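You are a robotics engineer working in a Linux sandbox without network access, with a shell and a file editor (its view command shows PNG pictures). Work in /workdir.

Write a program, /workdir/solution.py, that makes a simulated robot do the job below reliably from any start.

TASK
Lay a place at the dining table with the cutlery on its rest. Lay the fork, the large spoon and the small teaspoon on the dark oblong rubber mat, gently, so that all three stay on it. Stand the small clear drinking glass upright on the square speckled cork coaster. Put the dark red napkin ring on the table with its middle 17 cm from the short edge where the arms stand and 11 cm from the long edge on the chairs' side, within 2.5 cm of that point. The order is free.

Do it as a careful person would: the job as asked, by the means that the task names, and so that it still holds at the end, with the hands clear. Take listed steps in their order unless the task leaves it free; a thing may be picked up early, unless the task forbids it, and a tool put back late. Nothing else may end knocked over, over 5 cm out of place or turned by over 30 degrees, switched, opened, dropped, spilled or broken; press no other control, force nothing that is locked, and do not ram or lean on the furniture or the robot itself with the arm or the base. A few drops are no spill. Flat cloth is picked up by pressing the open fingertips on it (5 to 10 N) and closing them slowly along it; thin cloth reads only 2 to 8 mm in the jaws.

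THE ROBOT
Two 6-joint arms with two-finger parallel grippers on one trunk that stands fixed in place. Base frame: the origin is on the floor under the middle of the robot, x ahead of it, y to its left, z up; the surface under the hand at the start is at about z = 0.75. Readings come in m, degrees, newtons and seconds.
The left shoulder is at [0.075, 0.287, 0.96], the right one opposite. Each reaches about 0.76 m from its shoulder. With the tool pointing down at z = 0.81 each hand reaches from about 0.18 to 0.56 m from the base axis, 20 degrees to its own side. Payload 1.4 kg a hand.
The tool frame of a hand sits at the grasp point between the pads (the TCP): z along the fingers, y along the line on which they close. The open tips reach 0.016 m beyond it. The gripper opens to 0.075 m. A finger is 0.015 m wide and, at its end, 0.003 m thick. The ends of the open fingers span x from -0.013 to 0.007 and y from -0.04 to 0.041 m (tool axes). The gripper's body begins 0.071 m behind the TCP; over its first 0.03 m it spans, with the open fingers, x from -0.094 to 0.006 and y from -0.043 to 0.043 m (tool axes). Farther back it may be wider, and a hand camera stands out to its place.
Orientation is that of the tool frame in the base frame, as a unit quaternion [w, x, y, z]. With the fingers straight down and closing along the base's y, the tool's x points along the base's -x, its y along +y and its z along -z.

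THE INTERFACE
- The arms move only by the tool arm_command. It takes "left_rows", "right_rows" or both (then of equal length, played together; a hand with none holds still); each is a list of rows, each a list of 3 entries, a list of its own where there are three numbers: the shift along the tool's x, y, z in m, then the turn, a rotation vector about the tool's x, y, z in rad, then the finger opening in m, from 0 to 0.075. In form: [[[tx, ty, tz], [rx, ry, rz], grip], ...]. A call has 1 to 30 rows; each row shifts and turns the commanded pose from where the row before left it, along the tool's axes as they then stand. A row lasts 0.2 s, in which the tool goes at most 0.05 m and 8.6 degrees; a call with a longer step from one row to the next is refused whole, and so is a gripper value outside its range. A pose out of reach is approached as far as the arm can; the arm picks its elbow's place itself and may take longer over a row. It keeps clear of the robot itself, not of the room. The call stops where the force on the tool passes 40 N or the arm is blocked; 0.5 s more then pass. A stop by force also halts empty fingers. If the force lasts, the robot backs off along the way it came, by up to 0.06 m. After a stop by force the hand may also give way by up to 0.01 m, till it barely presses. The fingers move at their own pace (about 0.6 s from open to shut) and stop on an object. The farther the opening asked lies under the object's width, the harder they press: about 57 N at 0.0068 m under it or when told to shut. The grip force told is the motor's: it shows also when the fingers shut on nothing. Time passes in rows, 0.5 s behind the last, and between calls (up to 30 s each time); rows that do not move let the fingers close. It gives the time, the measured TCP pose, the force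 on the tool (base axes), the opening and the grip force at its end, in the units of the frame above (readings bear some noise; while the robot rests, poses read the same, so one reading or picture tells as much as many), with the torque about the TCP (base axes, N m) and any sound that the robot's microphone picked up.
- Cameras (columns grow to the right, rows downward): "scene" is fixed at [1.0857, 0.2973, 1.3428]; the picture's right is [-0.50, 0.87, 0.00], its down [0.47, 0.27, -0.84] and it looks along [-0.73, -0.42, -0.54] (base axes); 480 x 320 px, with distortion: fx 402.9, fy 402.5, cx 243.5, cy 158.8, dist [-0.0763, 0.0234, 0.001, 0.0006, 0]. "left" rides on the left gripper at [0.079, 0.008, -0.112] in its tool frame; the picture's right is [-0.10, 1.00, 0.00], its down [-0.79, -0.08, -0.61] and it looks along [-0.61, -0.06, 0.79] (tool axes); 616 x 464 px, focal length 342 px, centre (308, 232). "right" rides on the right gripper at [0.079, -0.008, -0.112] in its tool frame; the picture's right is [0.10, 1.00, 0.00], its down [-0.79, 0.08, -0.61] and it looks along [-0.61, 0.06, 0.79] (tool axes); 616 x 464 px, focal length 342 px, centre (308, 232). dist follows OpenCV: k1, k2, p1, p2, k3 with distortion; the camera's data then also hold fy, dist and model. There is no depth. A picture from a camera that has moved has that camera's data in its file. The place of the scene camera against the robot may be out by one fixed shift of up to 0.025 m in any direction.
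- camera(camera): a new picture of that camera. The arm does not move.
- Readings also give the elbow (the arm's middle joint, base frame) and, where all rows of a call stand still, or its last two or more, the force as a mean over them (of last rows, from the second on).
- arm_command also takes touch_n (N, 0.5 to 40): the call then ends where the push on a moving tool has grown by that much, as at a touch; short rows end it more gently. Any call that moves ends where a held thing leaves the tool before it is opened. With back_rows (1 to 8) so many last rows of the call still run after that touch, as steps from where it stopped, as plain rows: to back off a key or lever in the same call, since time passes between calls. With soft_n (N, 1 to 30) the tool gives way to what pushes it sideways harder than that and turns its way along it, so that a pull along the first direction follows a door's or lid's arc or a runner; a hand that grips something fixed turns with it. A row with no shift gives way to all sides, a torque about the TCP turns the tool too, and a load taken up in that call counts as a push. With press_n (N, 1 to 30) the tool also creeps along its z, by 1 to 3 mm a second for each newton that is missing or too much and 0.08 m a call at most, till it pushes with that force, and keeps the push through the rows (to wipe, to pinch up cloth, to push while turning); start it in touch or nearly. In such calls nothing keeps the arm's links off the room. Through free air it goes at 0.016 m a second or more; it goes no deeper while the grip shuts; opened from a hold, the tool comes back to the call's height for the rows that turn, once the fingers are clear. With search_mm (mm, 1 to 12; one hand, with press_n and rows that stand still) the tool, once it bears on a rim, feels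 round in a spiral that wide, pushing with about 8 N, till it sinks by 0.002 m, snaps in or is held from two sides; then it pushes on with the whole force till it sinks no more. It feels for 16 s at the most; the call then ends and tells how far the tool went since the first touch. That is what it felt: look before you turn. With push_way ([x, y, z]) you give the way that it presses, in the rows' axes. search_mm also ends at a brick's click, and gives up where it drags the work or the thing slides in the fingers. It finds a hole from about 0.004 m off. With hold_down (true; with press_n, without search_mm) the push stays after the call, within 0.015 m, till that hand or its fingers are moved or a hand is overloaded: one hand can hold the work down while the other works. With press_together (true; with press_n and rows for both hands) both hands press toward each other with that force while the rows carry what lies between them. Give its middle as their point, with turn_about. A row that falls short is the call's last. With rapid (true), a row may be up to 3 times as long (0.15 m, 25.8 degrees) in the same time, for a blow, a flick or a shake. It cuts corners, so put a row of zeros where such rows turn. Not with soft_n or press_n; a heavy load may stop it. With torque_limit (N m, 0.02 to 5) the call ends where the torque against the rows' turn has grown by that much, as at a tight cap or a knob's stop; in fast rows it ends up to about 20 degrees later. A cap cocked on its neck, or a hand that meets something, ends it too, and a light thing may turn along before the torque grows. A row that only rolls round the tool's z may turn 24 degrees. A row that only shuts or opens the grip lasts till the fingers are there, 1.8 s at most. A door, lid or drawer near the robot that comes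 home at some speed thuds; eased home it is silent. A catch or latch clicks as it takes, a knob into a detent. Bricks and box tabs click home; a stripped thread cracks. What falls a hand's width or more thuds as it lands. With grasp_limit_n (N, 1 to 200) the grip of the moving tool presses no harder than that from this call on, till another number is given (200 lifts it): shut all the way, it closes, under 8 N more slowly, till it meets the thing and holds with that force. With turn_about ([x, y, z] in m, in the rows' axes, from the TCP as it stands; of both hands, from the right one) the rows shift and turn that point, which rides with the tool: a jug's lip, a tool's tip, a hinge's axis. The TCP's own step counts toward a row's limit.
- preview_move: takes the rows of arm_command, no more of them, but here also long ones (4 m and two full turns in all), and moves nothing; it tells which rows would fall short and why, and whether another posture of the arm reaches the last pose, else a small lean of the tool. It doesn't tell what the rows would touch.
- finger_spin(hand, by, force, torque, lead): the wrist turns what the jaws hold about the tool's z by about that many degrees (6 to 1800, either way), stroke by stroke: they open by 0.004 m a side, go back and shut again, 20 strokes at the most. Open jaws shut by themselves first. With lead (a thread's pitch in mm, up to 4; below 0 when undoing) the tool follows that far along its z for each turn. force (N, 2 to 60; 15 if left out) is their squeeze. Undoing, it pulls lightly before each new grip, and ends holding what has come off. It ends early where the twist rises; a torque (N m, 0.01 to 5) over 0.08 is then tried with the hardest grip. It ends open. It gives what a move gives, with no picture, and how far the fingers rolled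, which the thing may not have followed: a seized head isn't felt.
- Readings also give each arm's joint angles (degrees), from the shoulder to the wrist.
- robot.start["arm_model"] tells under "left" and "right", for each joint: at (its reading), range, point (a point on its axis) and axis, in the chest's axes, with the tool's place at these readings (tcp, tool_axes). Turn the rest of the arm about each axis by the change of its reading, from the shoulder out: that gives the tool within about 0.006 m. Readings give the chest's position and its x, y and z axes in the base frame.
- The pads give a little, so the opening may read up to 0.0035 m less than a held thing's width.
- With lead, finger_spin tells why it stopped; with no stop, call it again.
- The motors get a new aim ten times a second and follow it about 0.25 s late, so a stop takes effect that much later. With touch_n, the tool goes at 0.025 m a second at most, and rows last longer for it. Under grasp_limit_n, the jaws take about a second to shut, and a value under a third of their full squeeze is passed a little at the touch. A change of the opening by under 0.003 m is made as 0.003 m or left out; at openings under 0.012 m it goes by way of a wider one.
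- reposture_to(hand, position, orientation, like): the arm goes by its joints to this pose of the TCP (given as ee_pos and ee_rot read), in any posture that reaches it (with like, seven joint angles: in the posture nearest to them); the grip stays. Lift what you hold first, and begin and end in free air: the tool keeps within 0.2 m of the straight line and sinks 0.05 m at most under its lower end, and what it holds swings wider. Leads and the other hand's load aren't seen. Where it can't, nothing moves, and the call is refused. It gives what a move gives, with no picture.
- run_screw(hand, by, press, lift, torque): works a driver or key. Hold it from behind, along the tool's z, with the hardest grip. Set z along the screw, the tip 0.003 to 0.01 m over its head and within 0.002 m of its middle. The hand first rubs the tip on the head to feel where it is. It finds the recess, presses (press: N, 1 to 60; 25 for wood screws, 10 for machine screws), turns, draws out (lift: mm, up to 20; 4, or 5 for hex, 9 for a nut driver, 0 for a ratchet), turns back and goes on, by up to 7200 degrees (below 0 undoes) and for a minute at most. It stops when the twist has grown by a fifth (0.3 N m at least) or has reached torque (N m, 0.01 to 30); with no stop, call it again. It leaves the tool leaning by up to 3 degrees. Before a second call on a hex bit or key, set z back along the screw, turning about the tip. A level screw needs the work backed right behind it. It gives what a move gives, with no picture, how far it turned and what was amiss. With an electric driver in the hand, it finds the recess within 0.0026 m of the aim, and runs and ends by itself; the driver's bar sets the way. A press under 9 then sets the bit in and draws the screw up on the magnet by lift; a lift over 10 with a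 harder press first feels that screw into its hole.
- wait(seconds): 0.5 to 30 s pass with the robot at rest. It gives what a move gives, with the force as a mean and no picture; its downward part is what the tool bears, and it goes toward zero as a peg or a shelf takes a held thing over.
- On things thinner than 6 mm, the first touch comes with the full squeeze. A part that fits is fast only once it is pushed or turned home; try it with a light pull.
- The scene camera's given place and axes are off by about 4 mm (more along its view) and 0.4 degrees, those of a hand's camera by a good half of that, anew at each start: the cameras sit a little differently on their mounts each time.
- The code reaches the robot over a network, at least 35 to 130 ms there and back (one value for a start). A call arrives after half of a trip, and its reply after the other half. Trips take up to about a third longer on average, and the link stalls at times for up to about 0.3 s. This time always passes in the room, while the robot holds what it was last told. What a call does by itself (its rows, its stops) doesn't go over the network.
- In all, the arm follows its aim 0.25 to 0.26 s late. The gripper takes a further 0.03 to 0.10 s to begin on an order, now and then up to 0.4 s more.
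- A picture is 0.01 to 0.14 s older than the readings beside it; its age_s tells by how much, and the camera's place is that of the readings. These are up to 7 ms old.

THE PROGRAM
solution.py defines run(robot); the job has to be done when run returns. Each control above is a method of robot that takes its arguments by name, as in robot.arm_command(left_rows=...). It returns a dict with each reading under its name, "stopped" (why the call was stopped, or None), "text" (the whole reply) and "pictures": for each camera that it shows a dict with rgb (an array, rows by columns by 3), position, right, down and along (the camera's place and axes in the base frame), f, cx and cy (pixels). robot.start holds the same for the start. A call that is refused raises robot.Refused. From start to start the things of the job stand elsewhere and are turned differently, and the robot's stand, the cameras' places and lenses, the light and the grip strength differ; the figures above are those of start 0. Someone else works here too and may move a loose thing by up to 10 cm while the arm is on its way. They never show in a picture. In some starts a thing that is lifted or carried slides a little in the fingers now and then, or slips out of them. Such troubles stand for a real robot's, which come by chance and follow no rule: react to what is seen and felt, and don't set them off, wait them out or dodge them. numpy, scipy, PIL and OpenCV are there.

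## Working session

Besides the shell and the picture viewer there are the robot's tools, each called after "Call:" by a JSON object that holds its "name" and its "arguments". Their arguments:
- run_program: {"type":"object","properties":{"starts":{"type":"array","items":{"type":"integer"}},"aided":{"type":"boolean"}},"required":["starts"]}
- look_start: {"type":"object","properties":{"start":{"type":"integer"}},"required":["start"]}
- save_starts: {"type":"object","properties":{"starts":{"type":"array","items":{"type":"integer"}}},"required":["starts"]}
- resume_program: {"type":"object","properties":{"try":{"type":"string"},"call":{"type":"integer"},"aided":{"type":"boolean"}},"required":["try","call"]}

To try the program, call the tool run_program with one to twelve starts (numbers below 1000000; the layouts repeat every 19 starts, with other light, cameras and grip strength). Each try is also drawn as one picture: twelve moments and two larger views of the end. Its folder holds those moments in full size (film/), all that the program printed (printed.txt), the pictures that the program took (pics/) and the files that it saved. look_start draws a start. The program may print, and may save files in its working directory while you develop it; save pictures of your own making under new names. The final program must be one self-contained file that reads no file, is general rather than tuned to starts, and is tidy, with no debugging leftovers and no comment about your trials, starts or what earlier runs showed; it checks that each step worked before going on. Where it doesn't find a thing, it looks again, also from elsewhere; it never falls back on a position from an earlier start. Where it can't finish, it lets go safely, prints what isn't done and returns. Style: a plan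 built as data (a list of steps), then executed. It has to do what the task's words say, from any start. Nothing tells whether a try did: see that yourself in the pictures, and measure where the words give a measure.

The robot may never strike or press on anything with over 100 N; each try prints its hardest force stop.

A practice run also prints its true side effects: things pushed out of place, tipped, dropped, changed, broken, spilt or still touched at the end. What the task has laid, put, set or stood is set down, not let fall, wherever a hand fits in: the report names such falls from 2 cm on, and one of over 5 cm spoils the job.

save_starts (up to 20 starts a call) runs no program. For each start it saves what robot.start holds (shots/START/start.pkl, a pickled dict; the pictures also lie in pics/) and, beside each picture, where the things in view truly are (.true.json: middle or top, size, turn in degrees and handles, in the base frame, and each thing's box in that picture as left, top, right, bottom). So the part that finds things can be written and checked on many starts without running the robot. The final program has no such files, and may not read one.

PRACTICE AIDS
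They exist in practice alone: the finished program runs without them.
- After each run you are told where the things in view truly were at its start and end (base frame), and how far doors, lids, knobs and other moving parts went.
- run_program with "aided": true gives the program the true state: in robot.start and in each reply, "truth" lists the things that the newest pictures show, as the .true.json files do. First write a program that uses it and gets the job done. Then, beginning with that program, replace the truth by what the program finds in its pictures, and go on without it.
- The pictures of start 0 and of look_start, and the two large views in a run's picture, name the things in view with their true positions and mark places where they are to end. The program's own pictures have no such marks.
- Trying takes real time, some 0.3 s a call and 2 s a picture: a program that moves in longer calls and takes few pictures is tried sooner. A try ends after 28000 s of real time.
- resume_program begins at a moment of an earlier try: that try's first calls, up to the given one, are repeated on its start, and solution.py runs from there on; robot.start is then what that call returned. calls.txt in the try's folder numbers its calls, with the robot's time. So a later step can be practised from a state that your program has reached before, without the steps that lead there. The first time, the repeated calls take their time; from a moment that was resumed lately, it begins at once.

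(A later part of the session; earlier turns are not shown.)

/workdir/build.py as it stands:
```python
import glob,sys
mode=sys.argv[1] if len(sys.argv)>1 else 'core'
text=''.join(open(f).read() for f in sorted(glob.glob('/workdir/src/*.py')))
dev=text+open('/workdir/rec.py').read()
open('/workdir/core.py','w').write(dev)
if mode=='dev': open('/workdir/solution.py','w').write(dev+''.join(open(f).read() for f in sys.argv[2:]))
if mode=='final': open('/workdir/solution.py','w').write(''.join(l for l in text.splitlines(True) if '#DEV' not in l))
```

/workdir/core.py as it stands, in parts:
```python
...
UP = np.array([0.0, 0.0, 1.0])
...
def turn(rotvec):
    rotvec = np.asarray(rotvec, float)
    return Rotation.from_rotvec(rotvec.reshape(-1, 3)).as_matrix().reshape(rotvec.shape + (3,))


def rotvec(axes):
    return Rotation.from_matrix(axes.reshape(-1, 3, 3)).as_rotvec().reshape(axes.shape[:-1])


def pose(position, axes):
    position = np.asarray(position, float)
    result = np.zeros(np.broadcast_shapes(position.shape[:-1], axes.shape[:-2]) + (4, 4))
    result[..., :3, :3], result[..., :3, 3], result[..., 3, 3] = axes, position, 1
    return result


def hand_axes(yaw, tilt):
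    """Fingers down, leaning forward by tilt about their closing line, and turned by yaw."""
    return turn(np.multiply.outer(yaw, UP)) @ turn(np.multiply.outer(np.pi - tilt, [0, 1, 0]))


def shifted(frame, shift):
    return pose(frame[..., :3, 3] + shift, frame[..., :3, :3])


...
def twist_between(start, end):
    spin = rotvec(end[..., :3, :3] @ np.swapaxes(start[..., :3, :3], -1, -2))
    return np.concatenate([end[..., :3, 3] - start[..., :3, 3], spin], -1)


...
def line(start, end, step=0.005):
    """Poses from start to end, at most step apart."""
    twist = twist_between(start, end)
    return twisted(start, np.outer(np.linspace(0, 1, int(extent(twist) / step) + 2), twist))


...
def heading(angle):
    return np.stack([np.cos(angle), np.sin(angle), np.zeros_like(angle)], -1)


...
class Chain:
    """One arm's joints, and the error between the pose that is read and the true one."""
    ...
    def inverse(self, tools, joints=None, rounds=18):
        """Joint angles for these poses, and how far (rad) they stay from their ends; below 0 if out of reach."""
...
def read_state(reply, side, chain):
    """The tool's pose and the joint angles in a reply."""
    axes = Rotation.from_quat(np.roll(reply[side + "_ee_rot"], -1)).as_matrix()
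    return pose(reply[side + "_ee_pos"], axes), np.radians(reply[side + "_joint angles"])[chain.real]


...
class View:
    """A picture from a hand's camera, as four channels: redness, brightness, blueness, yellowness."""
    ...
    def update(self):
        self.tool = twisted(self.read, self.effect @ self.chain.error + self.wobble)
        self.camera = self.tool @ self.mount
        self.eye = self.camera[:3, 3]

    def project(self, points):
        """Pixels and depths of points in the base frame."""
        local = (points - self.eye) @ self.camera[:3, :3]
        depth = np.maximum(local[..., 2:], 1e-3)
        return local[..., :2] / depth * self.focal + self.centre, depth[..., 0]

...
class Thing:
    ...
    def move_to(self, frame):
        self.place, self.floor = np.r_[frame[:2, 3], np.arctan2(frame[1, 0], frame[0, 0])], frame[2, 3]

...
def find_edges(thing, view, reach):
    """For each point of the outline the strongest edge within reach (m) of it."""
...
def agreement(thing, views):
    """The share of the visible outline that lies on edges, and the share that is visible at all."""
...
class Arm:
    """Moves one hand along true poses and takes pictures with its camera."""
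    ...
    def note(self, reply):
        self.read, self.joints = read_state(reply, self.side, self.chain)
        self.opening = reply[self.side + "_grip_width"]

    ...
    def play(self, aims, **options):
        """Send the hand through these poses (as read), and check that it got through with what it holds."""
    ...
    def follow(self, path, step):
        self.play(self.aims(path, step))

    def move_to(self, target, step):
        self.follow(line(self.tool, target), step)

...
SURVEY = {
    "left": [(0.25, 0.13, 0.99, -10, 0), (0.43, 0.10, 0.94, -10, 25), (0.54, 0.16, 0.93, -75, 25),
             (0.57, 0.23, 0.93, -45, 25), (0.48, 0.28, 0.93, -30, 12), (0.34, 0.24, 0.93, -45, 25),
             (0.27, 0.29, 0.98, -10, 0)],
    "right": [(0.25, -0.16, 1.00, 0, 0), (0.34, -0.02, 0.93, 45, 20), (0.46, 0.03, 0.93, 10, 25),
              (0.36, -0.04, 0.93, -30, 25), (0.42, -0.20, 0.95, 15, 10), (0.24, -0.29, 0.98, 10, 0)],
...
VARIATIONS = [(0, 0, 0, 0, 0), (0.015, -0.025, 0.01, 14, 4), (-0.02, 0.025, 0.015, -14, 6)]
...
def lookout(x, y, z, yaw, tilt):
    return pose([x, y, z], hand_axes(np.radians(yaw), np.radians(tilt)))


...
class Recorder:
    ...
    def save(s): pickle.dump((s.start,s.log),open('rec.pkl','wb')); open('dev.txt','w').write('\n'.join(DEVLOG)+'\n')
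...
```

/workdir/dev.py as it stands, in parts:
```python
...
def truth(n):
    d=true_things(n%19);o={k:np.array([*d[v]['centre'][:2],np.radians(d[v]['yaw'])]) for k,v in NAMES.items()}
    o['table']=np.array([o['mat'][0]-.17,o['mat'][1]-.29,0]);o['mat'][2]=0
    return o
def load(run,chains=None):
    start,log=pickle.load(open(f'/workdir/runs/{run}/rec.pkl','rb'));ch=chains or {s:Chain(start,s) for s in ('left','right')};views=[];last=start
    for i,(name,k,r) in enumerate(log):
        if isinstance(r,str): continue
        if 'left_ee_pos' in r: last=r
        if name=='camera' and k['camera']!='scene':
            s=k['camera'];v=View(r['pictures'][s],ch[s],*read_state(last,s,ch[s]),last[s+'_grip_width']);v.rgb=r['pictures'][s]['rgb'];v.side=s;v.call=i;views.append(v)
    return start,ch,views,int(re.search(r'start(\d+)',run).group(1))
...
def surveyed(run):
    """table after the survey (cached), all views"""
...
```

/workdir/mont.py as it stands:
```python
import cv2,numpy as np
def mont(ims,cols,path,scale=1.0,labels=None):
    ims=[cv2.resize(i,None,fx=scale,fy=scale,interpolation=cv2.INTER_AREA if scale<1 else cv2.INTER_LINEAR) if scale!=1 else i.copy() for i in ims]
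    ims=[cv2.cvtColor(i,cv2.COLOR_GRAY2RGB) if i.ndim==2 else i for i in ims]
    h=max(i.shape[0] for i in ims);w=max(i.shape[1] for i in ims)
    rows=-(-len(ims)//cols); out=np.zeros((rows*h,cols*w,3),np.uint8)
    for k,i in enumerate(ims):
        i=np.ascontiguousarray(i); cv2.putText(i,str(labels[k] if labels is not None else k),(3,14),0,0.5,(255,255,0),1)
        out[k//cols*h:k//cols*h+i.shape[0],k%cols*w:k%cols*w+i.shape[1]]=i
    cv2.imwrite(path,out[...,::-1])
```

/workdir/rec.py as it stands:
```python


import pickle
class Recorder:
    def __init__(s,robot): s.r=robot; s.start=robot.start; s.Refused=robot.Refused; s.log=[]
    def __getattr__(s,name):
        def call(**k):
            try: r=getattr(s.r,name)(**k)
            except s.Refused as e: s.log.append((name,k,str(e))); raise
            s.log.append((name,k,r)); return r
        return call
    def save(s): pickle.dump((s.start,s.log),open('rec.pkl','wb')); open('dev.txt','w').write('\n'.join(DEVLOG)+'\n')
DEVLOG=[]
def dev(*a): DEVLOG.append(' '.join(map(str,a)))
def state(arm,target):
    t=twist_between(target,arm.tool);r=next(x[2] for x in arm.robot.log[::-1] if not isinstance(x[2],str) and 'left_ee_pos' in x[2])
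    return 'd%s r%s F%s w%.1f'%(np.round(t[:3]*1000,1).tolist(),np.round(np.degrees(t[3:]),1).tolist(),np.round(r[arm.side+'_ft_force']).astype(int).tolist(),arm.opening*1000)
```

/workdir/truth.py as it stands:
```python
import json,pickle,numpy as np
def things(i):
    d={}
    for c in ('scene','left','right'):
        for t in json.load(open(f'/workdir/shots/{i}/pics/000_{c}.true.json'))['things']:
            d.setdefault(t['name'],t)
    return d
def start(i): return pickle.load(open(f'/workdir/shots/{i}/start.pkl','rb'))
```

Call:
{"name": "resume_program", "arguments": {"try": "011_start22", "call": 180, "aided": true}}

```text
start 22: the program ran to its end; ended at 232 s after 13 calls; force stops 0; side effects: glass is still touched; picture: runs/013_start22/film.png
truly, at the start (base frame, m): table fork middle [0.4, -0.12, 0.752], turned -180.0 degrees; drip mat middle [0.42, -0.02, 0.756], turned 90.0 degrees; table spoon middle [0.4, -0.18, 0.753], turned 180.0 degrees; teaspoon middle [0.45, 0.08, 0.752], turned 180.0 degrees; napkin ring middle [0.575, 0.178, 0.765], turned 79.0 degrees; left table setting top [0.57, -0.13, 0.75], turned 90.0 degrees; juice glass middle [0.603, 0.053, 0.793], turned -46.0 degrees; coaster middle [0.308, 0.139, 0.753], turned 6.0 degrees; vitamin tablet middle [0.32, 0.28, 0.757], turned 0.0 degrees; vitamin tablet middle [0.3, 0.28, 0.757], turned 0.0 degrees; vitamin tablet middle [0.34, 0.28, 0.757], turned 0.0 degrees; vitamin dish middle [0.32, 0.28, 0.757], turned 0.0 degrees; mon lid middle [0.39, 0.376, 0.772], turned to -0.0 degrees (shut 0.0, open 110.0); tue lid middle [0.42, 0.376, 0.772], turned to -0.0 degrees (shut 0.0, open 110.0); wed lid middle [0.45, 0.376, 0.772], turned to -0.0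 degrees (shut 0.0, open 110.0); salt shaker middle [0.6, 0.25, 0.792], turned 0.0 degrees
truly, at the end (base frame, m): table fork middle [0.442, -0.02, 0.764], turned -180.0 degrees; drip mat middle [0.42, -0.02, 0.756], turned 90.0 degrees; table spoon middle [0.399, -0.048, 0.765], turned -180.0 degrees; teaspoon middle [0.419, 0.011, 0.764], turned 180.0 degrees; napkin ring middle [0.418, -0.196, 0.765], turned -20.0 degrees; left table setting top [0.57, -0.13, 0.75], turned 90.0 degrees; juice glass middle [0.413, 0.108, 0.81], turned -51.0 degrees; coaster middle [0.308, 0.139, 0.753], turned 6.0 degrees; vitamin tablet middle [0.34, 0.28, 0.757], turned 0.0 degrees; vitamin tablet middle [0.32, 0.28, 0.757], turned 0.0 degrees; vitamin dish middle [0.32, 0.28, 0.757], turned 0.0 degrees; vitamin tablet middle [0.3, 0.28, 0.757], turned 0.0 degrees; salt shaker middle [0.6, 0.25, 0.792], turned 0.0 degrees; tue lid middle [0.42, 0.376, 0.772], turned to -0.0 degrees (shut 0.0, open 110.0); mon lid middle [0.39, 0.376, 0.772], turned to -0.0 degrees (shut 0.0, open 110.0); wed lid middle [0.45, 0.376, 0.772], turned to -0.0 degrees (shut 0.0, open 110.0)
truly, parts that move: mon lid turns from 0 (shut) to 110 (open) degrees: -0 at the start, -0 to -0 on the way, -0 at the end; tue lid turns from 0 (shut) to 110 (open) degrees: -0 at the start, -0 to -0 on the way, -0 at the end; wed lid turns from 0 (shut) to 110 (open) degrees: -0 at the start, -0 to -0 on the way, -0 at the end; sun lid turns from 0 (shut) to 110 (open) degrees: -0 at the start, -0 to -0 on the way, -0 at the end; sat lid turns from 0 (shut) to 110 (open) degrees: -0 at the start, -0 to -0 on the way, -0 at the end; fri lid turns from 0 (shut) to 110 (open) degrees: -0 at the start, -0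 to -0 on the way, -0 at the end; thu lid turns from 0 (shut) to 110 (open) degrees: -0 at the start, -0 to -0 on the way, -0 at the end
w 220.0 [0.6058, 0.0551, 0.8127] [0.226, 0.353, 0.904, -0.083] [23.1, 77.2, 0.0, 20.2, 56.0, 81.5, -17.6] [3.5, -0.5, 1.0] None
1 220.8 [0.6129, 0.0518, 0.8277] [0.257, 0.356, 0.894, -0.085] [23.0, 70.6, 0.0, 31.1, 48.1, 81.2, -18.1] [-5.1, 1.9, -0.2] None
  w 222.3 [0.6032, 0.0558, 0.8269] [0.237, 0.357, 0.9, -0.085] [23.1, 69.8, 0.0, 32.2, 50.1, 81.2, -18.0] [-14.7, 6.7, -2.3] None
     [('juice glass', [0.578, 0.06, 0.796])]
4 224.1 [0.5738, 0.0628, 0.849] [0.282, 0.366, 0.882, -0.087] [23.6, 50.2, 0.0, 66.5, 30.1, 81.0, -18.8] [-9.2, 4.6, 2.2] None
  w 225.7 [0.5564, 0.0696, 0.8276] [0.24, 0.367, 0.894, -0.088] [23.6, 51.4, 0.0, 67.4, 32.9, 80.8, -18.8] [-8.8, 4.6, 0.0] None
     [('juice glass', [0.551, 0.066, 0.813])]
8 227.1 [0.4865, 0.0919, 0.8194] [0.231, 0.385, 0.889, -0.092] [24.4, 36.9, 0.0, 94.9, 20.9, 80.2, -20.1] [4.9, -2.2, -2.2] None
  w 228.7 [0.4864, 0.0919, 0.8192] [0.231, 0.385, 0.889, -0.092] [24.4, 37.0, 0.0, 94.9, 20.9, 80.1, -20.1] [4.0, -1.2, -2.5] None
     [('juice glass', [0.481, 0.087, 0.805])]
12 230.1 [0.4184, 0.1125, 0.8236] [0.231, 0.401, 0.881, -0.098] [25.5, 23.4, 0.0, 115.8, 13.5, 79.5, -21.0] [4.1, -0.5, -2.3] None
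  w 231.7 [0.4179, 0.1127, 0.8235] [0.231, 0.401, 0.881, -0.098] [25.5, 23.3, 0.0, 115.9, 13.5, 79.5, -21.0] [3.8, -2.0, -2.3] None
     [('juice glass', [0.413, 0.108, 0.81])]
```

```bash
cd /workdir && python3 - <<'E'
import pickle,numpy as np
start,log=pickle.load(open('runs/011_start22/rec.pkl','rb'))
rows=log[180][1]['left_rows']
open('solution.py','w').write('''
ROWS=%r
import numpy as np
def show(tag,r): print(tag,r['t'],r['left_ee_pos'],r['left_joint angles'],r['left_ft_force'],r['stopped'])
def run(robot):
    show(4,robot.arm_command(left_rows=ROWS[:4]))
    for i in range(22):
        p=robot.camera(camera="left");c=p['pictures']['left']
        tcp=np.array(c['position'])+0.137*np.array(c['along'])
        print(p.get('t'),c.get('age_s'),np.round(tcp*1000).astype(int).tolist(),[np.round(np.array(x.get('centre',x.get('middle')))*1000).astype(int).tolist() for x in p['truth'] if 'glass' in x['name']])
    show('w',robot.wait(seconds=1))
'''%rows)
E
```

```text
(no output)
```

Call:
{"name": "resume_program", "arguments": {"try": "011_start22", "call": 180, "aided": true}}

```text
start 22: the program ran to its end; ended at 224 s after 24 calls; force stops 0; side effects: glass is still touched; picture: runs/014_start22/film.png
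truly, at the start (base frame, m): table fork middle [0.4, -0.12, 0.752], turned -180.0 degrees; drip mat middle [0.42, -0.02, 0.756], turned 90.0 degrees; table spoon middle [0.4, -0.18, 0.753], turned 180.0 degrees; teaspoon middle [0.45, 0.08, 0.752], turned 180.0 degrees; napkin ring middle [0.575, 0.178, 0.765], turned 79.0 degrees; left table setting top [0.57, -0.13, 0.75], turned 90.0 degrees; juice glass middle [0.603, 0.053, 0.793], turned -46.0 degrees; coaster middle [0.308, 0.139, 0.753], turned 6.0 degrees; vitamin tablet middle [0.32, 0.28, 0.757], turned 0.0 degrees; vitamin tablet middle [0.3, 0.28, 0.757], turned 0.0 degrees; vitamin tablet middle [0.34, 0.28, 0.757], turned 0.0 degrees; vitamin dish middle [0.32, 0.28, 0.757], turned 0.0 degrees; mon lid middle [0.39, 0.376, 0.772], turned to -0.0 degrees (shut 0.0, open 110.0); tue lid middle [0.42, 0.376, 0.772], turned to -0.0 degrees (shut 0.0, open 110.0); wed lid middle [0.45, 0.376, 0.772], turned to -0.0 degrees (shut 0.0, open 110.0); salt shaker middle [0.6, 0.25, 0.792], turned 0.0 degrees
truly, at the end (base frame, m): table fork middle [0.442, -0.02, 0.764], turned -180.0 degrees; drip mat middle [0.42, -0.02, 0.756], turned 90.0 degrees; table spoon middle [0.399, -0.048, 0.765], turned -180.0 degrees; teaspoon middle [0.419, 0.011, 0.764], turned 180.0 degrees; napkin ring middle [0.418, -0.196, 0.765], turned -20.0 degrees; left table setting top [0.57, -0.13, 0.75], turned 90.0 degrees; juice glass middle [0.515, 0.08, 0.797], turned -46.0 degrees; coaster middle [0.308, 0.139, 0.753], turned 6.0 degrees; salt shaker middle [0.6, 0.25, 0.792], turned 0.0 degrees; pepper shaker middle [0.66, 0.25, 0.792], turned 0.0 degrees; vitamin tablet middle [0.34, 0.28, 0.757], turned 0.0 degrees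; vitamin tablet middle [0.32, 0.28, 0.757], turned 0.0 degrees; mug middle [0.789, -0.066, 0.798], turned -60.0 degrees; vitamin dish middle [0.32, 0.28, 0.757], turned 0.0 degrees; fri lid middle [0.51, 0.376, 0.772], turned to -0.0 degrees (shut 0.0, open 110.0); sat lid middle [0.54, 0.376, 0.772], turned to -0.0 degrees (shut 0.0, open 110.0)
truly, parts that move: mon lid turns from 0 (shut) to 110 (open) degrees: -0 at the start, -0 to -0 on the way, -0 at the end; tue lid turns from 0 (shut) to 110 (open) degrees: -0 at the start, -0 to -0 on the way, -0 at the end; wed lid turns from 0 (shut) to 110 (open) degrees: -0 at the start, -0 to -0 on the way, -0 at the end; sun lid turns from 0 (shut) to 110 (open) degrees: -0 at the start, -0 to -0 on the way, -0 at the end; sat lid turns from 0 (shut) to 110 (open) degrees: -0 at the start, -0 to -0 on the way, -0 at the end; fri lid turns from 0 (shut) to 110 (open) degrees: -0 at the start, -0 to -0 on the way, -0 at the end; thu lid turns from 0 (shut) to 110 (open) degrees: -0 at the start, -0 to -0 on the way, -0 at the end
4 220.3 [0.5817, 0.0599, 0.8527] [23.4, 50.6, 0.0, 65.4, 28.9, 80.6, -18.7] [6.0, -1.7, 2.1] None
None 0.044 [581, 58, 860] [[503, 88, 793]]
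None 0.024 [580, 58, 863] [[501, 88, 793]]
None 0.037 [580, 58, 865] [[501, 88, 793]]
None 0.017 [580, 58, 868] [[501, 88, 793]]
None 0.03 [581, 58, 870] [[501, 88, 793]]
None 0.034 [581, 58, 872] [[502, 88, 793]]
None 0.037 [581, 58, 874] [[502, 88, 793]]
None 0.041 [581, 58, 876] [[502, 88, 793]]
None 0.031 [581, 58, 879] [[502, 88, 793]]
None 0.034 [581, 58, 881] [[502, 88, 793]]
None 0.014 [582, 58, 884] [[503, 88, 793]]
None 0.018 [582, 58, 886] [[503, 88, 794]]
None 0.018 [582, 57, 889] [[503, 88, 794]]
None 0.031 [582, 58, 891] [[503, 87, 794]]
None 0.044 [582, 58, 894] [[504, 87, 794]]
None 0.024 [582, 57, 896] [[504, 87, 794]]
None 0.028 [582, 57, 898] [[504, 87, 794]]
None 0.041 [583, 57, 900] [[504, 87, 794]]
None 0.021 [583, 57, 901] [[505, 87, 794]]
None 0.025 [583, 57, 900] [[505, 87, 794]]
None 0.038 [583, 57, 897] [[505, 87, 794]]
None 0.018 [581, 58, 895] [[505, 87, 794]]
w 223.6 [0.5551, 0.0679, 0.8381] [23.6, 50.2, 0.0, 67.3, 33.8, 80.2, -18.7] [-11.7, 6.0, 1.5] None
```

```bash
cd /workdir && ls runs/014_start22/pics/*left.png | tail -23 | tr '\n' ' ' | sed 's#runs/014_start22/pics/##g' && python3 - <<'E'
from dev import *
from PIL import Image
import json
start,ch,views,n=load('011_start22')
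vs=[v for v in views if 160<v.call<180]
fs=sorted(glob.glob('runs/014_start22/pics/*left.png'))[-22:]
ims=[v.rgb for v in vs]+[np.array(Image.open(f).convert('RGB')) for f in (fs[0],fs[10],fs[19])]
mont(ims,4,'v/a.png',0.68,[str(v.call) for v in vs]+['a','b','c'])
E
```

```text
209_left.png 210_left.png 211_left.png 212_left.png 213_left.png 214_left.png 215_left.png 216_left.png 217_left.png 218_left.png 219_left.png 220_left.png 221_left.png 222_left.png 223_left.png 224_left.png 225_left.png 226_left.png 227_left.png 228_left.png 229_left.png 230_left.png 
```

View /workdir/v/a.png

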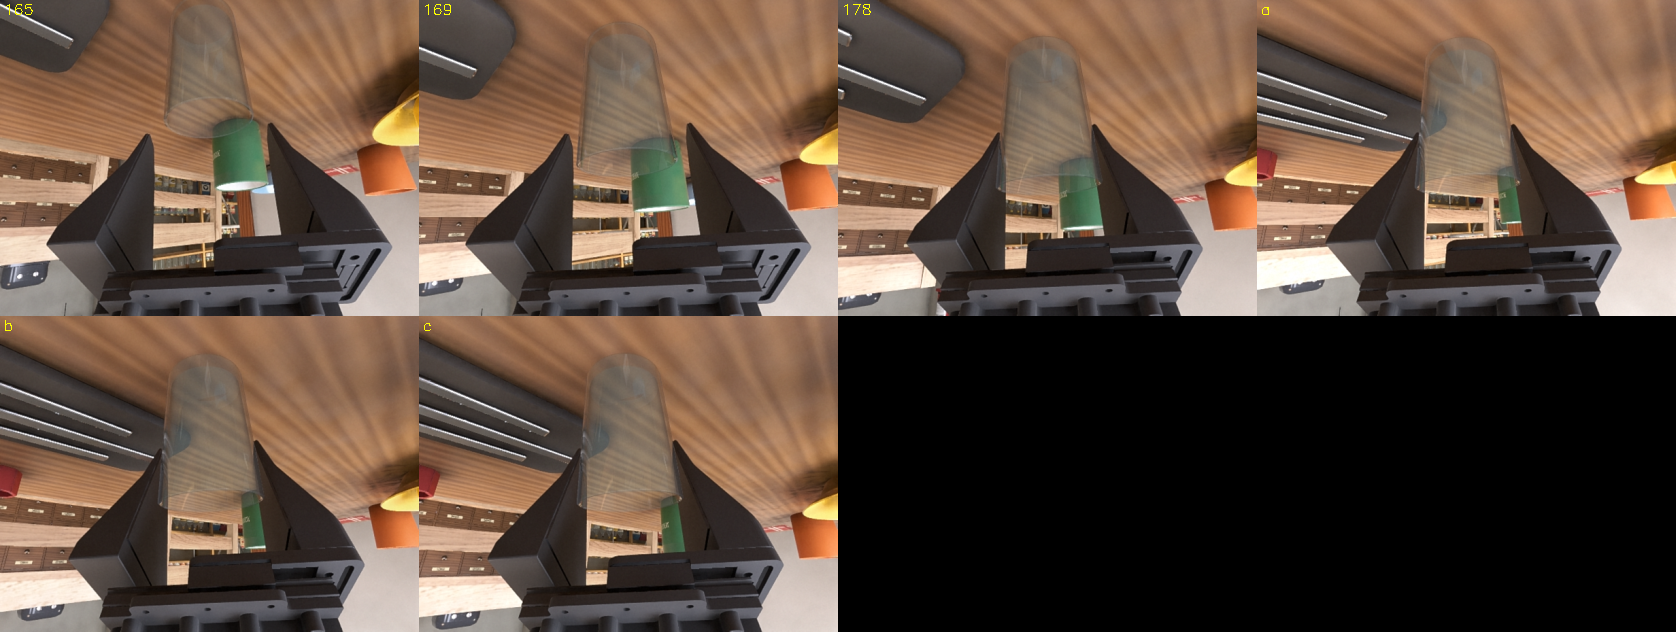

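```bash
cd /workdir && sed -n 53,57p runs/011_start22/calls.txt && cat > x_sing.py <<'E'


def run(robot):
    robot = Recorder(robot)
    st = pickle.loads(START)
    arm = Arm.__new__(Arm); arm.robot, arm.side, arm.chain = robot, 'left', Chain(st, 'left')
    arm.thing = None; arm.load = 0.0; arm.grip = 0.004
    arm.note(robot.wait(seconds=0.5)); arm.aim = np.array(AIM)
    def P(q3):
        best = None
        for r in np.arange(0.45, 0.75, 0.001):
            p = pose(np.r_[arm.chain.points[0, :2] + r * heading(np.radians(-30))[:2], 0.9], hand_axes(np.radians(-50), np.radians(30)))
            q, s = arm.chain.inverse(p)
            if s > -0.5 and (best is None or abs(np.degrees(q[2]) - q3) < best[0]): best = abs(np.degrees(q[2]) - q3), p
            if np.degrees(q[2]) < q3: break
        return best[1]
    home = P(95)
    arm.follow(line(arm.tool, home), 0.026)
    for q3 in (46, 38, 32, 26, 21):
        far = P(q3)
        arm.follow(line(arm.tool, far), 0.018)
        for k in range(5):
            arm.play(shifted(far, 0.003 * (-1) ** k * UP)[None])
        arm.note(robot.wait(seconds=3)); j = np.degrees(arm.joints)
        arm.follow(line(arm.tool, home), 0.018)
        out = [np.round(twist_between(home, arm.tool)[:3] * 1000).astype(int).tolist()]
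        robot.camera(camera='left')
        for w in (1, 5):
            arm.note(robot.wait(seconds=w)); robot.camera(camera='left')
            out.append(np.round(twist_between(home, arm.tool)[:3] * 1000).astype(int).tolist())
        print(q3, np.round(j).tolist(), out)
    robot.save()
E
python3 - <<'E'
from dev import *
start,log=pickle.load(open('runs/011_start22/rec.pkl','rb'))
ch=Chain(start,'left');aim=read_state(start,'left',ch)[0]
for name,k,r in log[:55]:
    if name=='arm_command' and 'left_rows' in k:
        for row in k['left_rows']: aim=aim@pose(row[0],turn(row[1]))
st={k:start[k] for k in ('arm_model','chest position','chest axes')}
open('x_data.py','w').write('\nSTART=%r\nAIM=%r\n'%(pickle.dumps(st),aim.tolist()))
print([l[0] for l in log[52:57]])
E
python3 build.py dev x_data.py x_sing.py
```

```text
53 50.1 s wait
54 50.1 s camera
55 75.7 s preview_move
56 78.5 s arm_command
57 79.6 s wait
['wait', 'camera', 'preview_move', 'arm_command', 'wait']
```

Call:
{"name": "resume_program", "arguments": {"try": "011_start22", "call": 54}}

```text
start 22: the program crashed; ended at 129 s after 49 calls; force stops 0; side effects: none; picture: runs/015_start22/film.png
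truly, at the start (base frame, m): table fork middle [0.4, -0.12, 0.752], turned -180.0 degrees; drip mat middle [0.42, -0.02, 0.756], turned 90.0 degrees; table spoon middle [0.4, -0.18, 0.753], turned 180.0 degrees; teaspoon middle [0.45, 0.08, 0.752], turned 180.0 degrees; napkin ring middle [0.575, 0.178, 0.765], turned 79.0 degrees; left table setting top [0.57, -0.13, 0.75], turned 90.0 degrees; juice glass middle [0.603, 0.053, 0.793], turned -46.0 degrees; coaster middle [0.308, 0.139, 0.753], turned 6.0 degrees; vitamin tablet middle [0.32, 0.28, 0.757], turned 0.0 degrees; vitamin tablet middle [0.3, 0.28, 0.757], turned 0.0 degrees; vitamin tablet middle [0.34, 0.28, 0.757], turned 0.0 degrees; vitamin dish middle [0.32, 0.28, 0.757], turned 0.0 degrees; mon lid middle [0.39, 0.376, 0.772], turned to -0.0 degrees (shut 0.0, open 110.0); tue lid middle [0.42, 0.376, 0.772], turned to -0.0 degrees (shut 0.0, open 110.0); wed lid middle [0.45, 0.376, 0.772], turned to -0.0 degrees (shut 0.0, open 110.0); salt shaker middle [0.6, 0.25, 0.792], turned 0.0 degrees
truly, at the end (base frame, m): table fork middle [0.4, -0.12, 0.752], turned -180.0 degrees; drip mat middle [0.42, -0.02, 0.756], turned 90.0 degrees; table spoon middle [0.4, -0.18, 0.753], turned 180.0 degrees; teaspoon middle [0.45, 0.08, 0.752], turned 180.0 degrees; napkin ring middle [0.575, 0.178, 0.765], turned 79.0 degrees; left table setting top [0.57, -0.13, 0.75], turned 90.0 degrees; juice glass middle [0.603, 0.053, 0.793], turned -46.0 degrees; coaster middle [0.308, 0.139, 0.753], turned 6.0 degrees; vitamin tablet middle [0.34, 0.28, 0.757], turned 0.0 degrees; vitamin tablet middle [0.32, 0.28, 0.757], turned 0.0 degrees; vitamin dish middle [0.32, 0.28, 0.757], turned 0.0 degrees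; vitamin tablet middle [0.3, 0.28, 0.757], turned 0.0 degrees; salt shaker middle [0.6, 0.25, 0.792], turned 0.0 degrees; mon lid middle [0.39, 0.376, 0.772], turned to -0.0 degrees (shut 0.0, open 110.0); tue lid middle [0.42, 0.376, 0.772], turned to -0.0 degrees (shut 0.0, open 110.0); wed lid middle [0.45, 0.376, 0.772], turned to -0.0 degrees (shut 0.0, open 110.0)
truly, parts that move: mon lid turns from 0 (shut) to 110 (open) degrees: -0 at the start, -0 to -0 on the way, -0 at the end; tue lid turns from 0 (shut) to 110 (open) degrees: -0 at the start, -0 to -0 on the way, -0 at the end; wed lid turns from 0 (shut) to 110 (open) degrees: -0 at the start, -0 to -0 on the way, -0 at the end; thu lid turns from 0 (shut) to 110 (open) degrees: -0 at the start, -0 to -0 on the way, -0 at the end; sat lid turns from 0 (shut) to 110 (open) degrees: -0 at the start, -0 to -0 on the way, -0 at the end; fri lid turns from 0 (shut) to 110 (open) degrees: -0 at the start, -0 to -0 on the way, -0 at the end; sun lid turns from 0 (shut) to 110 (open) degrees: -0 at the start, -0 to -0 on the way, -0 at the end
46 [28.0, 54.0, 45.0, 52.0, 80.0, -19.0] [[0, 0, -2], [0, 0, -2], [0, 0, -2]]
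38 [28.0, 58.0, 37.0, 56.0, 79.0, -19.0] [[-6, 2, -7], [-5, 2, -7], [-5, 2, -6]]
32 [28.0, 62.0, 31.0, 59.0, 79.0, -19.0] [[-6, 3, -9], [-6, 2, -8], [-5, 2, -7]]
Traceback (most recent call last):
  File "solution.py", line 1273, in run
    arm.follow(line(arm.tool, home), 0.018)
    ~~~~~~~~~~^^^^^^^^^^^^^^^^^^^^^^^^^^^^^
  File "solution.py", line 742, in follow
    self.play(self.aims(path, step))
    ~~~~~~~~~^^^^^^^^^^^^^^^^^^^^^^^
  File "solution.py", line 720, in play
    raise Trouble(f"the {self.side} arm was stopped: {stopped}")
<run_path>.Trouble: the left arm was stopped: stopped in row 10 (left hand): the arm was blocked; the commanded pose is now the measured one
```

```bash
cd /workdir && ls runs/015_start22/pics/*left.png | tail -10 | tr '\n' ' ' | sed 's#runs/015_start22/pics/##g' && python3 - <<'E'
from dev import *
from PIL import Image
import json
tb,views,n=surveyed('011_start22');ch=[v.chain for v in views if v.side=='left'][0];v0=[v for v in views if v.side=='left'][0]
View.WOBBLE_SPREAD=np.r_[[0.02]*3,[0.05]*3];Chain.ERROR_SPREAD=Chain.ERROR_SPREAD*1e-3
fs=sorted(glob.glob('runs/015_start22/pics/*left.png'))[-9:]
for f in fs:
    d=json.load(open(f[:-3]+'json'));d['rgb']=np.array(Image.open(f).convert('RGB'))
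    cam=pose(d['position'],turn(rotvec(np.array([d['right'],d['down'],d['along']]).T)));read=cam@np.linalg.inv(v0.mount)
    j=ch.inverse(read)[0];v=View(d,ch,read,j,0.004)
    ths=[tb.things[k] for k in('mat','teaspoon','spoon','fork')]
    # 6-dof pose fit against fixed things
    from scipy.optimize import least_squares
    for reach in (0.02,0.012,0.006,0.004):
        P=[];N=[];Q=[]
        for t in ths:
            e=find_edges(t,v,reach);u=e['strength']>0.3;P.append(e['points'][u]);N.append(e['normals'][u]);Q.append(v.project(e['points'][u])[0]+e['normals'][u]*e['miss'][u,None])
        P,N,Q=map(np.concatenate,(P,N,Q))
        def res(w): v.wobble=w;v.update();return np.r_[np.sum((v.project(P)[0]-Q)*N,1),w/[.01,.01,.01,.03,.03,.03]]
        w=least_squares(res,v.wobble,loss='cauchy',x_scale=0.01).x;res(w)
    print(f[-12:],len(P),'read',read[:3,3]*1000,'true-model',w[:3]*1000,np.degrees(w[3:]),'%.2f'%agreement(ths[0],[v])[0])
E
```

```text
076_left.png 078_left.png 081_left.png 092_left.png 094_left.png 097_left.png 108_left.png 110_left.png 113_left.png 076_left.png 325 read [450.1  74.4 898.2] true-model [-2.8  0.2  1.3] [ 0.6 -0.1  0.3] 1.00
078_left.png 325 read [450.1  74.5 898.2] true-model [-2.7  0.2  1.2] [ 0.5 -0.1  0.3] 1.00
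081_left.png 325 read [450.   74.7 898.2] true-model [-2.2  0.2  1.2] [ 0.5 -0.   0.2] 1.00
092_left.png 361 read [444.5  77.2 893.2] true-model [-4.5  0.2  1.4] [ 0.6 -0.3  0.6] 1.00
094_left.png 352 read [444.8  77.1 893.5] true-model [-4.1  0.3  1.3] [ 0.6 -0.3  0.5] 1.00
097_left.png 350 read [445.2  76.8 893.9] true-model [-2.9  0.4  1.4] [ 0.6 -0.2  0.4] 1.00
108_left.png 306 read [442.4  77.8 889.7] true-model [ -1.7  17.1 -36.8] [-9.7  4.1 -0.6] 0.41
110_left.png 360 read [444.5  76.3 892.1] true-model [-3.3  0.8  1.3] [ 0.6 -0.2  0.4] 1.00
113_left.png 351 read [444.8  76.4 892.8] true-model [-3.7  0.4  1.4] [ 0.5 -0.3  0.6] 1.00
```

```bash
cd /workdir && python3 - <<'E'
from dev import *
start,log=pickle.load(open('runs/011_start22/rec.pkl','rb'));ch=Chain(start,'left');cr=Chain(start,'right')
r=np.arange(0.35,0.8,0.002)
for z,name in ((0.808,'glass'),(0.836,'glass lifted'),(0.771,'ring'),(0.766,'cutlery')):
    out=[]
    for tilt in (0,14,28,35,42,49,56,63):
        p=pose(np.c_[ch.points[0,:2]+r[:,None]*heading(np.radians(-20))[:2],z+0*r],hand_axes(np.radians(-20),np.radians(tilt)))
        q,s=ch.inverse(p,rounds=30);q3=np.degrees(q[:,2]);ok=s>-0.5
        out.append('%d:'%tilt+'/'.join('%.0f'%(r[ok&(q3>m)&(np.abs(np.degrees(q[:,3]))<88)].max()*1000) for m in (50,40,32)))
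    print(name,' '.join(out))
for n in range(19):
    t=truth(n);print(n,*['%s %.0f/%.0f'%(k[:4],*(np.linalg.norm(t[k][:2]-c.points[0,:2])*1000 for c in (ch,cr))) for k in ('glass','ring','teaspoon','coaster')],end=' | ' if n%2==0 else '\n')
E
```

```text
glass 0:458/470/478 14:516/528/536 28:576/590/596 35:606/618/626 42:634/646/654 49:660/672/680 56:684/696/704 63:704/716/722
glass lifted 0:452/464/472 14:510/522/530 28:572/584/590 35:602/614/622 42:630/642/650 49:658/670/676 56:682/694/702 63:704/716/722
ring 0:462/476/482 14:522/534/542 28:582/594/600 35:610/622/630 42:638/650/656 49:662/674/682 56:684/696/704 63:702/714/722
cutlery 0:464/476/482 14:522/534/542 28:582/594/602 35:610/622/630 42:638/650/656 49:662/674/682 56:684/696/702 63:702/714/720
0 glas 656/714 ring 379/579 teas 448/544 coas 290/507 | 1 glas 587/663 ring 472/577 teas 474/511 coas 366/547
2 glas 634/683 ring 408/712 teas 425/580 coas 280/511 | 3 glas 596/648 ring 529/703 teas 448/544 coas 296/504
4 glas 603/630 ring 467/692 teas 448/544 coas 324/545 | 5 glas 573/683 ring 473/664 teas 448/544 coas 293/478
6 glas 582/759 ring 463/695 teas 370/662 coas 265/573 | 7 glas 473/608 ring 394/555 teas 486/540 coas 322/496
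8 glas 504/659 ring 409/616 teas 405/510 coas 248/469 | 9 glas 582/730 ring 415/701 teas 383/548 coas 241/567
10 glas 582/679 ring 370/606 teas 475/705 coas 257/543 | 11 glas 629/619 ring 485/658 teas 385/484 coas 375/584
12 glas 523/643 ring 441/599 teas 428/526 coas 246/480 | 13 glas 660/778 ring 423/668 teas 460/611 coas 280/586
14 glas 561/704 ring 341/718 teas 445/638 coas 249/576 | 15 glas 658/769 ring 523/708 teas 492/581 coas 340/520
16 glas 661/770 ring 409/640 teas 448/544 coas 276/530 | 17 glas 649/795 ring 303/637 teas 450/668 coas 260/514
18 glas 545/673 ring 340/677 teas 448/544 coas 286/533 | 
```

```bash
cd /workdir && cat > x_sync.py <<'E'


def run(robot):
    robot = Recorder(robot)
    st = pickle.loads(START)
    arm = Arm.__new__(Arm); arm.robot, arm.side, arm.chain = robot, 'left', Chain(st, 'left')
    arm.thing = None; arm.load = 0.0; arm.grip = 0.004
    arm.note(robot.wait(seconds=0.5)); arm.aim = np.array(AIM)
    home = pose([0.45, 0.2, 0.86], hand_axes(np.radians(-10), np.radians(10)))
    def res(p): t = twist_between(p, arm.tool); return np.round(np.r_[t[:3] * 1000, np.degrees(t[3:])], 1).tolist()
    arm.move_to(home, 0.026); print('home', res(home))
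    for sync in (False, True, True):
        try:
            arm.play(shifted(home, -0.16 * UP)[None], touch_n=12)
        except Trouble as e: print(e, res(home))
        if sync:
            last = robot.log[-1][2]; t0 = last['t']
            try:
                r = robot.reposture_to(hand='left', position=last['left_ee_pos'], orientation=last['left_ee_rot'], like=last['left_joint angles'])
                arm.note(r); print('synced', r['t'] - t0, r['stopped'], res(home), r['text'][-200:].replace('\n', '|'))
            except robot.Refused as e: print('refused', e)
        arm.move_to(home, 0.026); print('home', res(home))
    robot.save()
E
python3 build.py dev x_data.py x_sync.py; python3 - <<'E'
from dev import *
start,log=pickle.load(open('runs/011_start22/rec.pkl','rb'))
for s in SURVEY:
    ch=Chain(start,s)
    for v in VARIATIONS: print(s,[(int(np.degrees(q[2])),round(float(sl),2)) for q,sl in (ch.inverse(lookout(*np.add(p,v))) for p in SURVEY[s])])
E
```

```text
left [(97, 0.18), (90, 0.58), (45, 0.19), (48, 0.22), (73, 0.42), (122, 0.78), (108, 0.22)]
left [(92, 0.17), (82, 0.51), (47, 0.2), (51, 0.24), (71, 0.41), (122, 0.86), (105, 0.24)]
left [(104, 0.2), (104, 0.7), (49, 0.15), (58, 0.3), (83, 0.48), (124, 0.64), (112, 0.21)]
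right [(99, 0.14), (93, 0.61), (49, 0.22), (85, 0.43), (82, 0.41), (114, 0.2)]
right [(99, 0.16), (97, 0.64), (62, 0.34), (94, 0.61), (83, 0.45), (111, 0.21)]
right [(100, 0.13), (96, 0.63), (47, 0.21), (73, 0.15), (90, 0.5), (116, 0.19)]
```

Call:
{"name": "resume_program", "arguments": {"try": "011_start22", "call": 54}}

```text
start 22: the program ran to its end; ended at 78 s after 10 calls; force stops 0; side effects: none; picture: runs/016_start22/film.png
truly, at the start (base frame, m): table fork middle [0.4, -0.12, 0.752], turned -180.0 degrees; drip mat middle [0.42, -0.02, 0.756], turned 90.0 degrees; table spoon middle [0.4, -0.18, 0.753], turned 180.0 degrees; teaspoon middle [0.45, 0.08, 0.752], turned 180.0 degrees; napkin ring middle [0.575, 0.178, 0.765], turned 79.0 degrees; left table setting top [0.57, -0.13, 0.75], turned 90.0 degrees; juice glass middle [0.603, 0.053, 0.793], turned -46.0 degrees; coaster middle [0.308, 0.139, 0.753], turned 6.0 degrees; vitamin tablet middle [0.32, 0.28, 0.757], turned 0.0 degrees; vitamin tablet middle [0.3, 0.28, 0.757], turned 0.0 degrees; vitamin tablet middle [0.34, 0.28, 0.757], turned 0.0 degrees; vitamin dish middle [0.32, 0.28, 0.757], turned 0.0 degrees; mon lid middle [0.39, 0.376, 0.772], turned to -0.0 degrees (shut 0.0, open 110.0); tue lid middle [0.42, 0.376, 0.772], turned to -0.0 degrees (shut 0.0, open 110.0); wed lid middle [0.45, 0.376, 0.772], turned to -0.0 degrees (shut 0.0, open 110.0); salt shaker middle [0.6, 0.25, 0.792], turned 0.0 degrees
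truly, at the end (base frame, m): table fork middle [0.4, -0.12, 0.752], turned -180.0 degrees; drip mat middle [0.42, -0.02, 0.756], turned 90.0 degrees; table spoon middle [0.4, -0.18, 0.753], turned 180.0 degrees; teaspoon middle [0.45, 0.08, 0.752], turned 180.0 degrees; napkin ring middle [0.575, 0.178, 0.765], turned 79.0 degrees; left table setting top [0.57, -0.13, 0.75], turned 90.0 degrees; juice glass middle [0.603, 0.053, 0.793], turned -46.0 degrees; coaster middle [0.308, 0.139, 0.753], turned 6.0 degrees; vitamin tablet middle [0.34, 0.28, 0.757], turned 0.0 degrees; salt shaker middle [0.6, 0.25, 0.792], turned 0.0 degrees; vitamin tablet middle [0.32, 0.28, 0.757], turned 0.0 degrees; vitamin dish middle [0.32, 0.28, 0.757], turned 0.0 degrees; vitamin tablet middle [0.3, 0.28, 0.757], turned 0.0 degrees; wed lid middle [0.45, 0.376, 0.772], turned to -0.0 degrees (shut 0.0, open 110.0); tue lid middle [0.42, 0.376, 0.772], turned to -0.0 degrees (shut 0.0, open 110.0); thu lid middle [0.48, 0.376, 0.772], turned to -0.0 degrees (shut 0.0, open 110.0)
truly, parts that move: mon lid turns from 0 (shut) to 110 (open) degrees: -0 at the start, -0 to -0 on the way, -0 at the end; tue lid turns from 0 (shut) to 110 (open) degrees: -0 at the start, -0 to -0 on the way, -0 at the end; wed lid turns from 0 (shut) to 110 (open) degrees: -0 at the start, -0 to -0 on the way, -0 at the end; thu lid turns from 0 (shut) to 110 (open) degrees: -0 at the start, -0 to -0 on the way, -0 at the end
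home [-0.4, 1.1, 0.7, -0.0, -0.0, -0.1]
the left arm was stopped: stopped in row 4 (left hand): the force on the tool changed by as much as was asked; the commanded pose now lies on the row's line, as far along as the tool got [0.9, 0.8, -94.9, -0.1, -0.0, 0.1]
home [-0.2, -0.8, -1.9, 0.1, 0.4, -0.1]
the left arm was stopped: stopped in row 4 (left hand): the force on the tool changed by as much as was asked; the commanded pose now lies on the row's line, as far along as the tool got [1.9, -1.8, -95.4, 0.1, -0.0, -0.1]
synced 0.7999999999999972 None [2.3, -1.6, -95.5, -0.0, -0.1, -0.1] right_joint angles: [4.6, -10.7, 0.0, 114.1, 76.4, 90.4, -5.4]|right_elbow: [0.031, -0.302, 1.219]|chest position: [0.0001, 0.0, 0.9599]|chest axes: [[1.0, 0.0, 0.0], [0.0, 1.0, 0.0], [0.0, 0.0, 1.0]]
home [-1.7, -0.1, -2.5, 0.1, 0.2, -0.1]
the left arm was stopped: stopped in row 4 (left hand): the force on the tool changed by as much as was asked; the commanded pose now lies on the row's line, as far along as the tool got [0.4, -0.2, -95.8, -0.1, -0.4, -0.0]
synced 0.7999999999999972 None [0.0, -0.2, -95.5, -0.1, -0.2, -0.0] right_joint angles: [4.6, -10.7, 0.0, 114.1, 76.4, 90.4, -5.4]|right_elbow: [0.031, -0.302, 1.219]|chest position: [0.0001, 0.0, 0.9599]|chest axes: [[1.0, 0.0, 0.0], [0.0, 1.0, 0.0], [0.0, 0.0, 1.0]]
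home [-1.6, -0.3, -2.1, 0.1, 0.2, -0.1]
```

```bash
cd /workdir; grep -v "locate .* 13 " runs/011_start20/dev.txt | cut -c1-170 | sed -e 's/left_ee_rot.*//' | awk 'NR>13' | grep -v "^travel" | head -120
```

```text
  locate spoon 1 ['0.58', '0.20', '0.00'] [-0.9 -1.3]
  locate spoon 1 ['0.24', '0.00', '0.00'] [-7.1 -1.5]
!! the spoon is not to be seen where it was
  locate spoon 1 ['0.58', '0.20', '0.00'] [-1.  -1.3]
  locate spoon 1 ['0.22', '0.00', '0.00'] [-6.3 -1.5]
!!! the spoon is not to be seen where it was
survey [7, 6] {'table': [224, -364], 'mat': [405, -82], 'coaster': [381, 127], 'pill box': [477, 315], 'fork': [383, -181], 'spoon': [308, -281], 'teaspoon': [438, 17], '
choose spoon ['inf', '0.0']
== spoon right  yaw 1 tilt 0
  locate spoon 1 ['1.14'] [-3.7  1. ]
near d[-0.4, -0.0, 0.3] r[0.1, 0.2, 0.2] F[-1, 0, 0] w33.6
  locate spoon 1 ['1.14'] [-0.7  0.4]
down d[-0.9, -0.4, 0.1] r[-0.1, -0.0, -0.2] F[0, -1, 8] w33.6
shut d[-0.0, -1.4, -0.1] r[-0.3, -0.0, -0.0] F[-1, 0, 8] w11.2
lifted d[-1.5, -2.0, 26.3] r[-0.4, 0.1, -0.0] F[-2, 0, -2] w11.2
STOPPED t: 180.7 | left_ee_pos: [0.2765, 0.2931, 0.9728] | 
!! the spoon slipped out of the fingers
  locate spoon 1 ['0.15', '0.99', '0.00'] [-10.4 -19.3]
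choose spoon ['inf', '0.1']
== spoon right  yaw -1 tilt 0
  locate spoon 1 ['1.14'] [-0.1 -1.4]
near d[0.4, 0.1, 1.0] r[0.1, -0.1, 0.1] F[4, 2, -1] w34.0
  locate spoon 1 ['1.14'] [-0.2  1.4]
down d[-1.3, -0.5, -0.1] r[0.1, 0.1, 0.0] F[-2, -1, 6] w34.0
shut d[-1.1, -1.4, -0.2] r[-0.4, -0.1, 0.1] F[0, -1, 7] w11.2
lifted d[-2.7, -2.4, 26.0] r[-0.6, 0.4, 0.1] F[0, 0, -3] w11.2
  locate mat 1 ['1.14'] [-6.1  1.7]
near d[-1.7, -0.3, -0.5] r[-0.1, 0.3, 0.1] F[3, 2, -2] w11.2
down d[-1.0, -0.6, 0.6] r[-0.0, 0.1, -0.0] F[-2, -2, 3] w11.2
  locate mat 1 ['1.14'] [ 3.6 -0.3]
  locate spoon 1 ['1.14'] [-4.   0.9]
choose fork ['2.7', '0.1']
== fork right  yaw -2 tilt 0
  locate fork 1 ['1.15'] [-1.6  0. ]
near d[-0.4, 1.1, -0.5] r[-0.0, 0.0, -0.0] F[0, 1, 1] w34.3
  locate fork 1 ['1.15'] [-1.6  0.5]
down d[0.3, 0.3, -0.9] r[-0.0, 0.0, 0.0] F[0, 0, 4] w34.3
shut d[0.4, -0.2, -0.8] r[-0.2, -0.1, 0.1] F[1, 1, 4] w11.2
lifted d[-2.1, -1.1, 23.4] r[-0.5, 0.5, 0.3] F[-2, 0, -3] w11.2
  locate mat 1 ['1.10'] [-2.7  1.5]
near d[0.8, 0.8, 0.4] r[0.0, -0.1, 0.0] F[0, -1, 1] w11.2
down d[0.3, 0.7, 0.6] r[0.1, -0.1, 0.0] F[-1, -1, 3] w11.2
  locate mat 1 ['1.12'] [ 5.1 -0.7]
  locate fork 1 ['1.15'] [-3.8  2. ]
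choose teaspoon ['0.7', '0.7']
== teaspoon left  yaw -1 tilt 8
  locate teaspoon 1 ['1.15'] [-0.9 -1.9]
near d[2.0, -0.5, 0.0] r[-0.1, -0.4, -0.0] F[4, -3, -1] w31.8
  locate teaspoon 1 ['1.13'] [0.5 0.2]
down d[2.3, -0.7, 4.5] r[-0.2, -0.2, 0.4] F[-7, 5, 5] w31.6
shut d[3.4, -1.9, 4.9] r[-0.5, -0.5, 0.2] F[-5, 2, 4] w9.5
lifted d[4.0, -2.0, 27.6] r[-0.3, -0.3, 0.4] F[1, 0, -2] w9.5
  locate mat 1 ['1.15'] [-7.1 -5. ]
near d[-2.4, 2.0, -2.7] r[0.5, 0.3, -0.1] F[0, 1, 2] w9.5
down d[0.5, 1.0, 0.8] r[0.2, 0.2, 0.3] F[-2, 1, 4] w9.5
  locate mat 1 ['1.10'] [ 6.2 -0.6]
  locate teaspoon 1 ['1.15'] [-5.7 -3.8]
choose ring ['inf', '0.3']
== ring right  yaw 40 tilt 21
  locate ring 1 ['0.98'] [0.6 5.5]
near d[2.8, 2.0, 3.4] r[0.5, -0.6, 0.3] F[-11, -11, -1] w66.1
  locate ring 1 ['1.00'] [1.8 0.1]
near d[-2.1, -1.2, -6.9] r[-0.4, 0.4, 0.1] F[-6, -5, -1] w66.1
  locate ring 1 ['1.02'] [1.3 0.2]
down d[0.1, 1.5, 0.6] r[0.1, -0.1, 0.0] F[-9, -9, 1] w66.1
shut d[0.4, 2.5, -0.6] r[-0.0, -0.1, 0.0] F[-6, -6, 1] w46.4
STOPPED t: 304.0 | left_ee_pos: [0.2793, 0.2944, 0.9729] | 
!! the right arm was stopped: stopped in row 6 (right hand): the force on the tool passed its limit at 40 N (the readings are from after the stop); the commanded pose is 
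near d[0.4, 0.1, 0.3] r[-0.1, -0.1, 0.0] F[-3, -4, 0] w46.4
down d[3.6, 2.9, 4.2] r[0.9, -0.8, -0.1] F[0, 0, 2] w46.4
  locate ring 1 ['1.00'] [3.9 5.7]
choose ring ['inf', '0.0']
== ring right  yaw -50 tilt 0
  locate ring 1 ['1.13'] [-1.2 -0.5]
near d[0.3, 0.0, -0.2] r[-0.0, 0.1, 0.3] F[-1, 0, -1] w66.3
  locate ring 1 ['1.13'] [-0.2 -0. ]
near d[0.6, 0.9, 0.4] r[0.1, 0.0, 0.2] F[-3, -2, 1] w66.3
  locate ring 1 ['1.05'] [-0.3  0.2]
down d[-0.8, -0.3, -0.3] r[-0.2, 0.3, 0.1] F[-6, -6, 2] w66.3
shut d[0.3, 0.2, 0.1] r[-0.1, 0.2, -0.3] F[-1, -1, 1] w43.3
lifted d[2.4, 2.4, 31.2] r[0.5, -0.6, -0.3] F[0, 1, -2] w43.3
near d[-0.4, 0.7, -1.0] r[0.1, -0.3, -0.1] F[-4, 0, 2] w43.3
down d[3.9, 2.1, 1.3] r[0.5, -1.3, -0.1] F[-2, 1, 1] w43.3
  locate ring 1 ['1.11'] [3.1 1.9]
choose glass ['0.7', '1.2']
== glass left  yaw -30 tilt 28
  locate glass 1 ['1.03'] [-0.6 -2.4]
near d[0.6, 0.3, 1.7] r[-0.1, -0.2, 0.3] F[-8, 3, 0] w75.0
  locate glass 1 ['1.14'] [0.6 1.3]
near d[-0.8, 1.8, -7.8] r[0.4, 0.7, 0.1] F[-1, 0, 1] w75.0
  locate glass 1 ['1.03'] [-0.1  1.4]
!! something is in the way of the left hand
  locate glass 1 ['1.01'] [ 1.9 -0. ]
choose glass ['0.8', '1.3']
== glass left  yaw -50 tilt 35
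  locate glass 1 ['1.11'] [-0.6 -0.7]
near d[-2.3, 1.0, -1.4] r[0.1, 0.8, 0.2] F[7, -2, 0] w75.0
  locate glass 1 ['1.07'] [-0.8 -1.2]
near d[0.1, -0.0, -1.1] r[0.1, 0.1, 0.2] F[2, -2, -1] w75.0
  locate glass 1 ['1.05'] [-0.5 -1.5]
down d[0.4, -0.6, -0.5] r[0.2, 0.2, -0.0] F[8, -3, -2] w75.0
shut d[1.2, -1.3, 1.0] r[0.4, -0.2, -0.2] F[4, 0, 0] w54.6
lifted d[4.4, 0.0, 24.6] r[0.4, -0.2, 0.2] F[9, -3, -3] w54.6
  locate coaster 1 ['0.98'] [-2.3 -2. ]
near d[1.0, -0.7, 1.4] r[-0.1, -0.2, -0.0] F[-2, 0, -4] w54.6
down d[0.0, 1.2, -1.7] r[0.1, 0.2, 0.5] F[-3, 2, 7] w54.6
  locate coaster 1 ['0.95'] [0.9 1.5]
  locate glass 1 ['0.87', '0.40', '0.35'] [-0.8  0.3]
survey [7, 6] {'table': [229, -364], 'mat': [408, -81], 'coaster': [383, 128], 'pill box': [477, 314], 'fork': [428, -78], 'spoon': [385, -107], 'teaspoon': [362, -52], '
```

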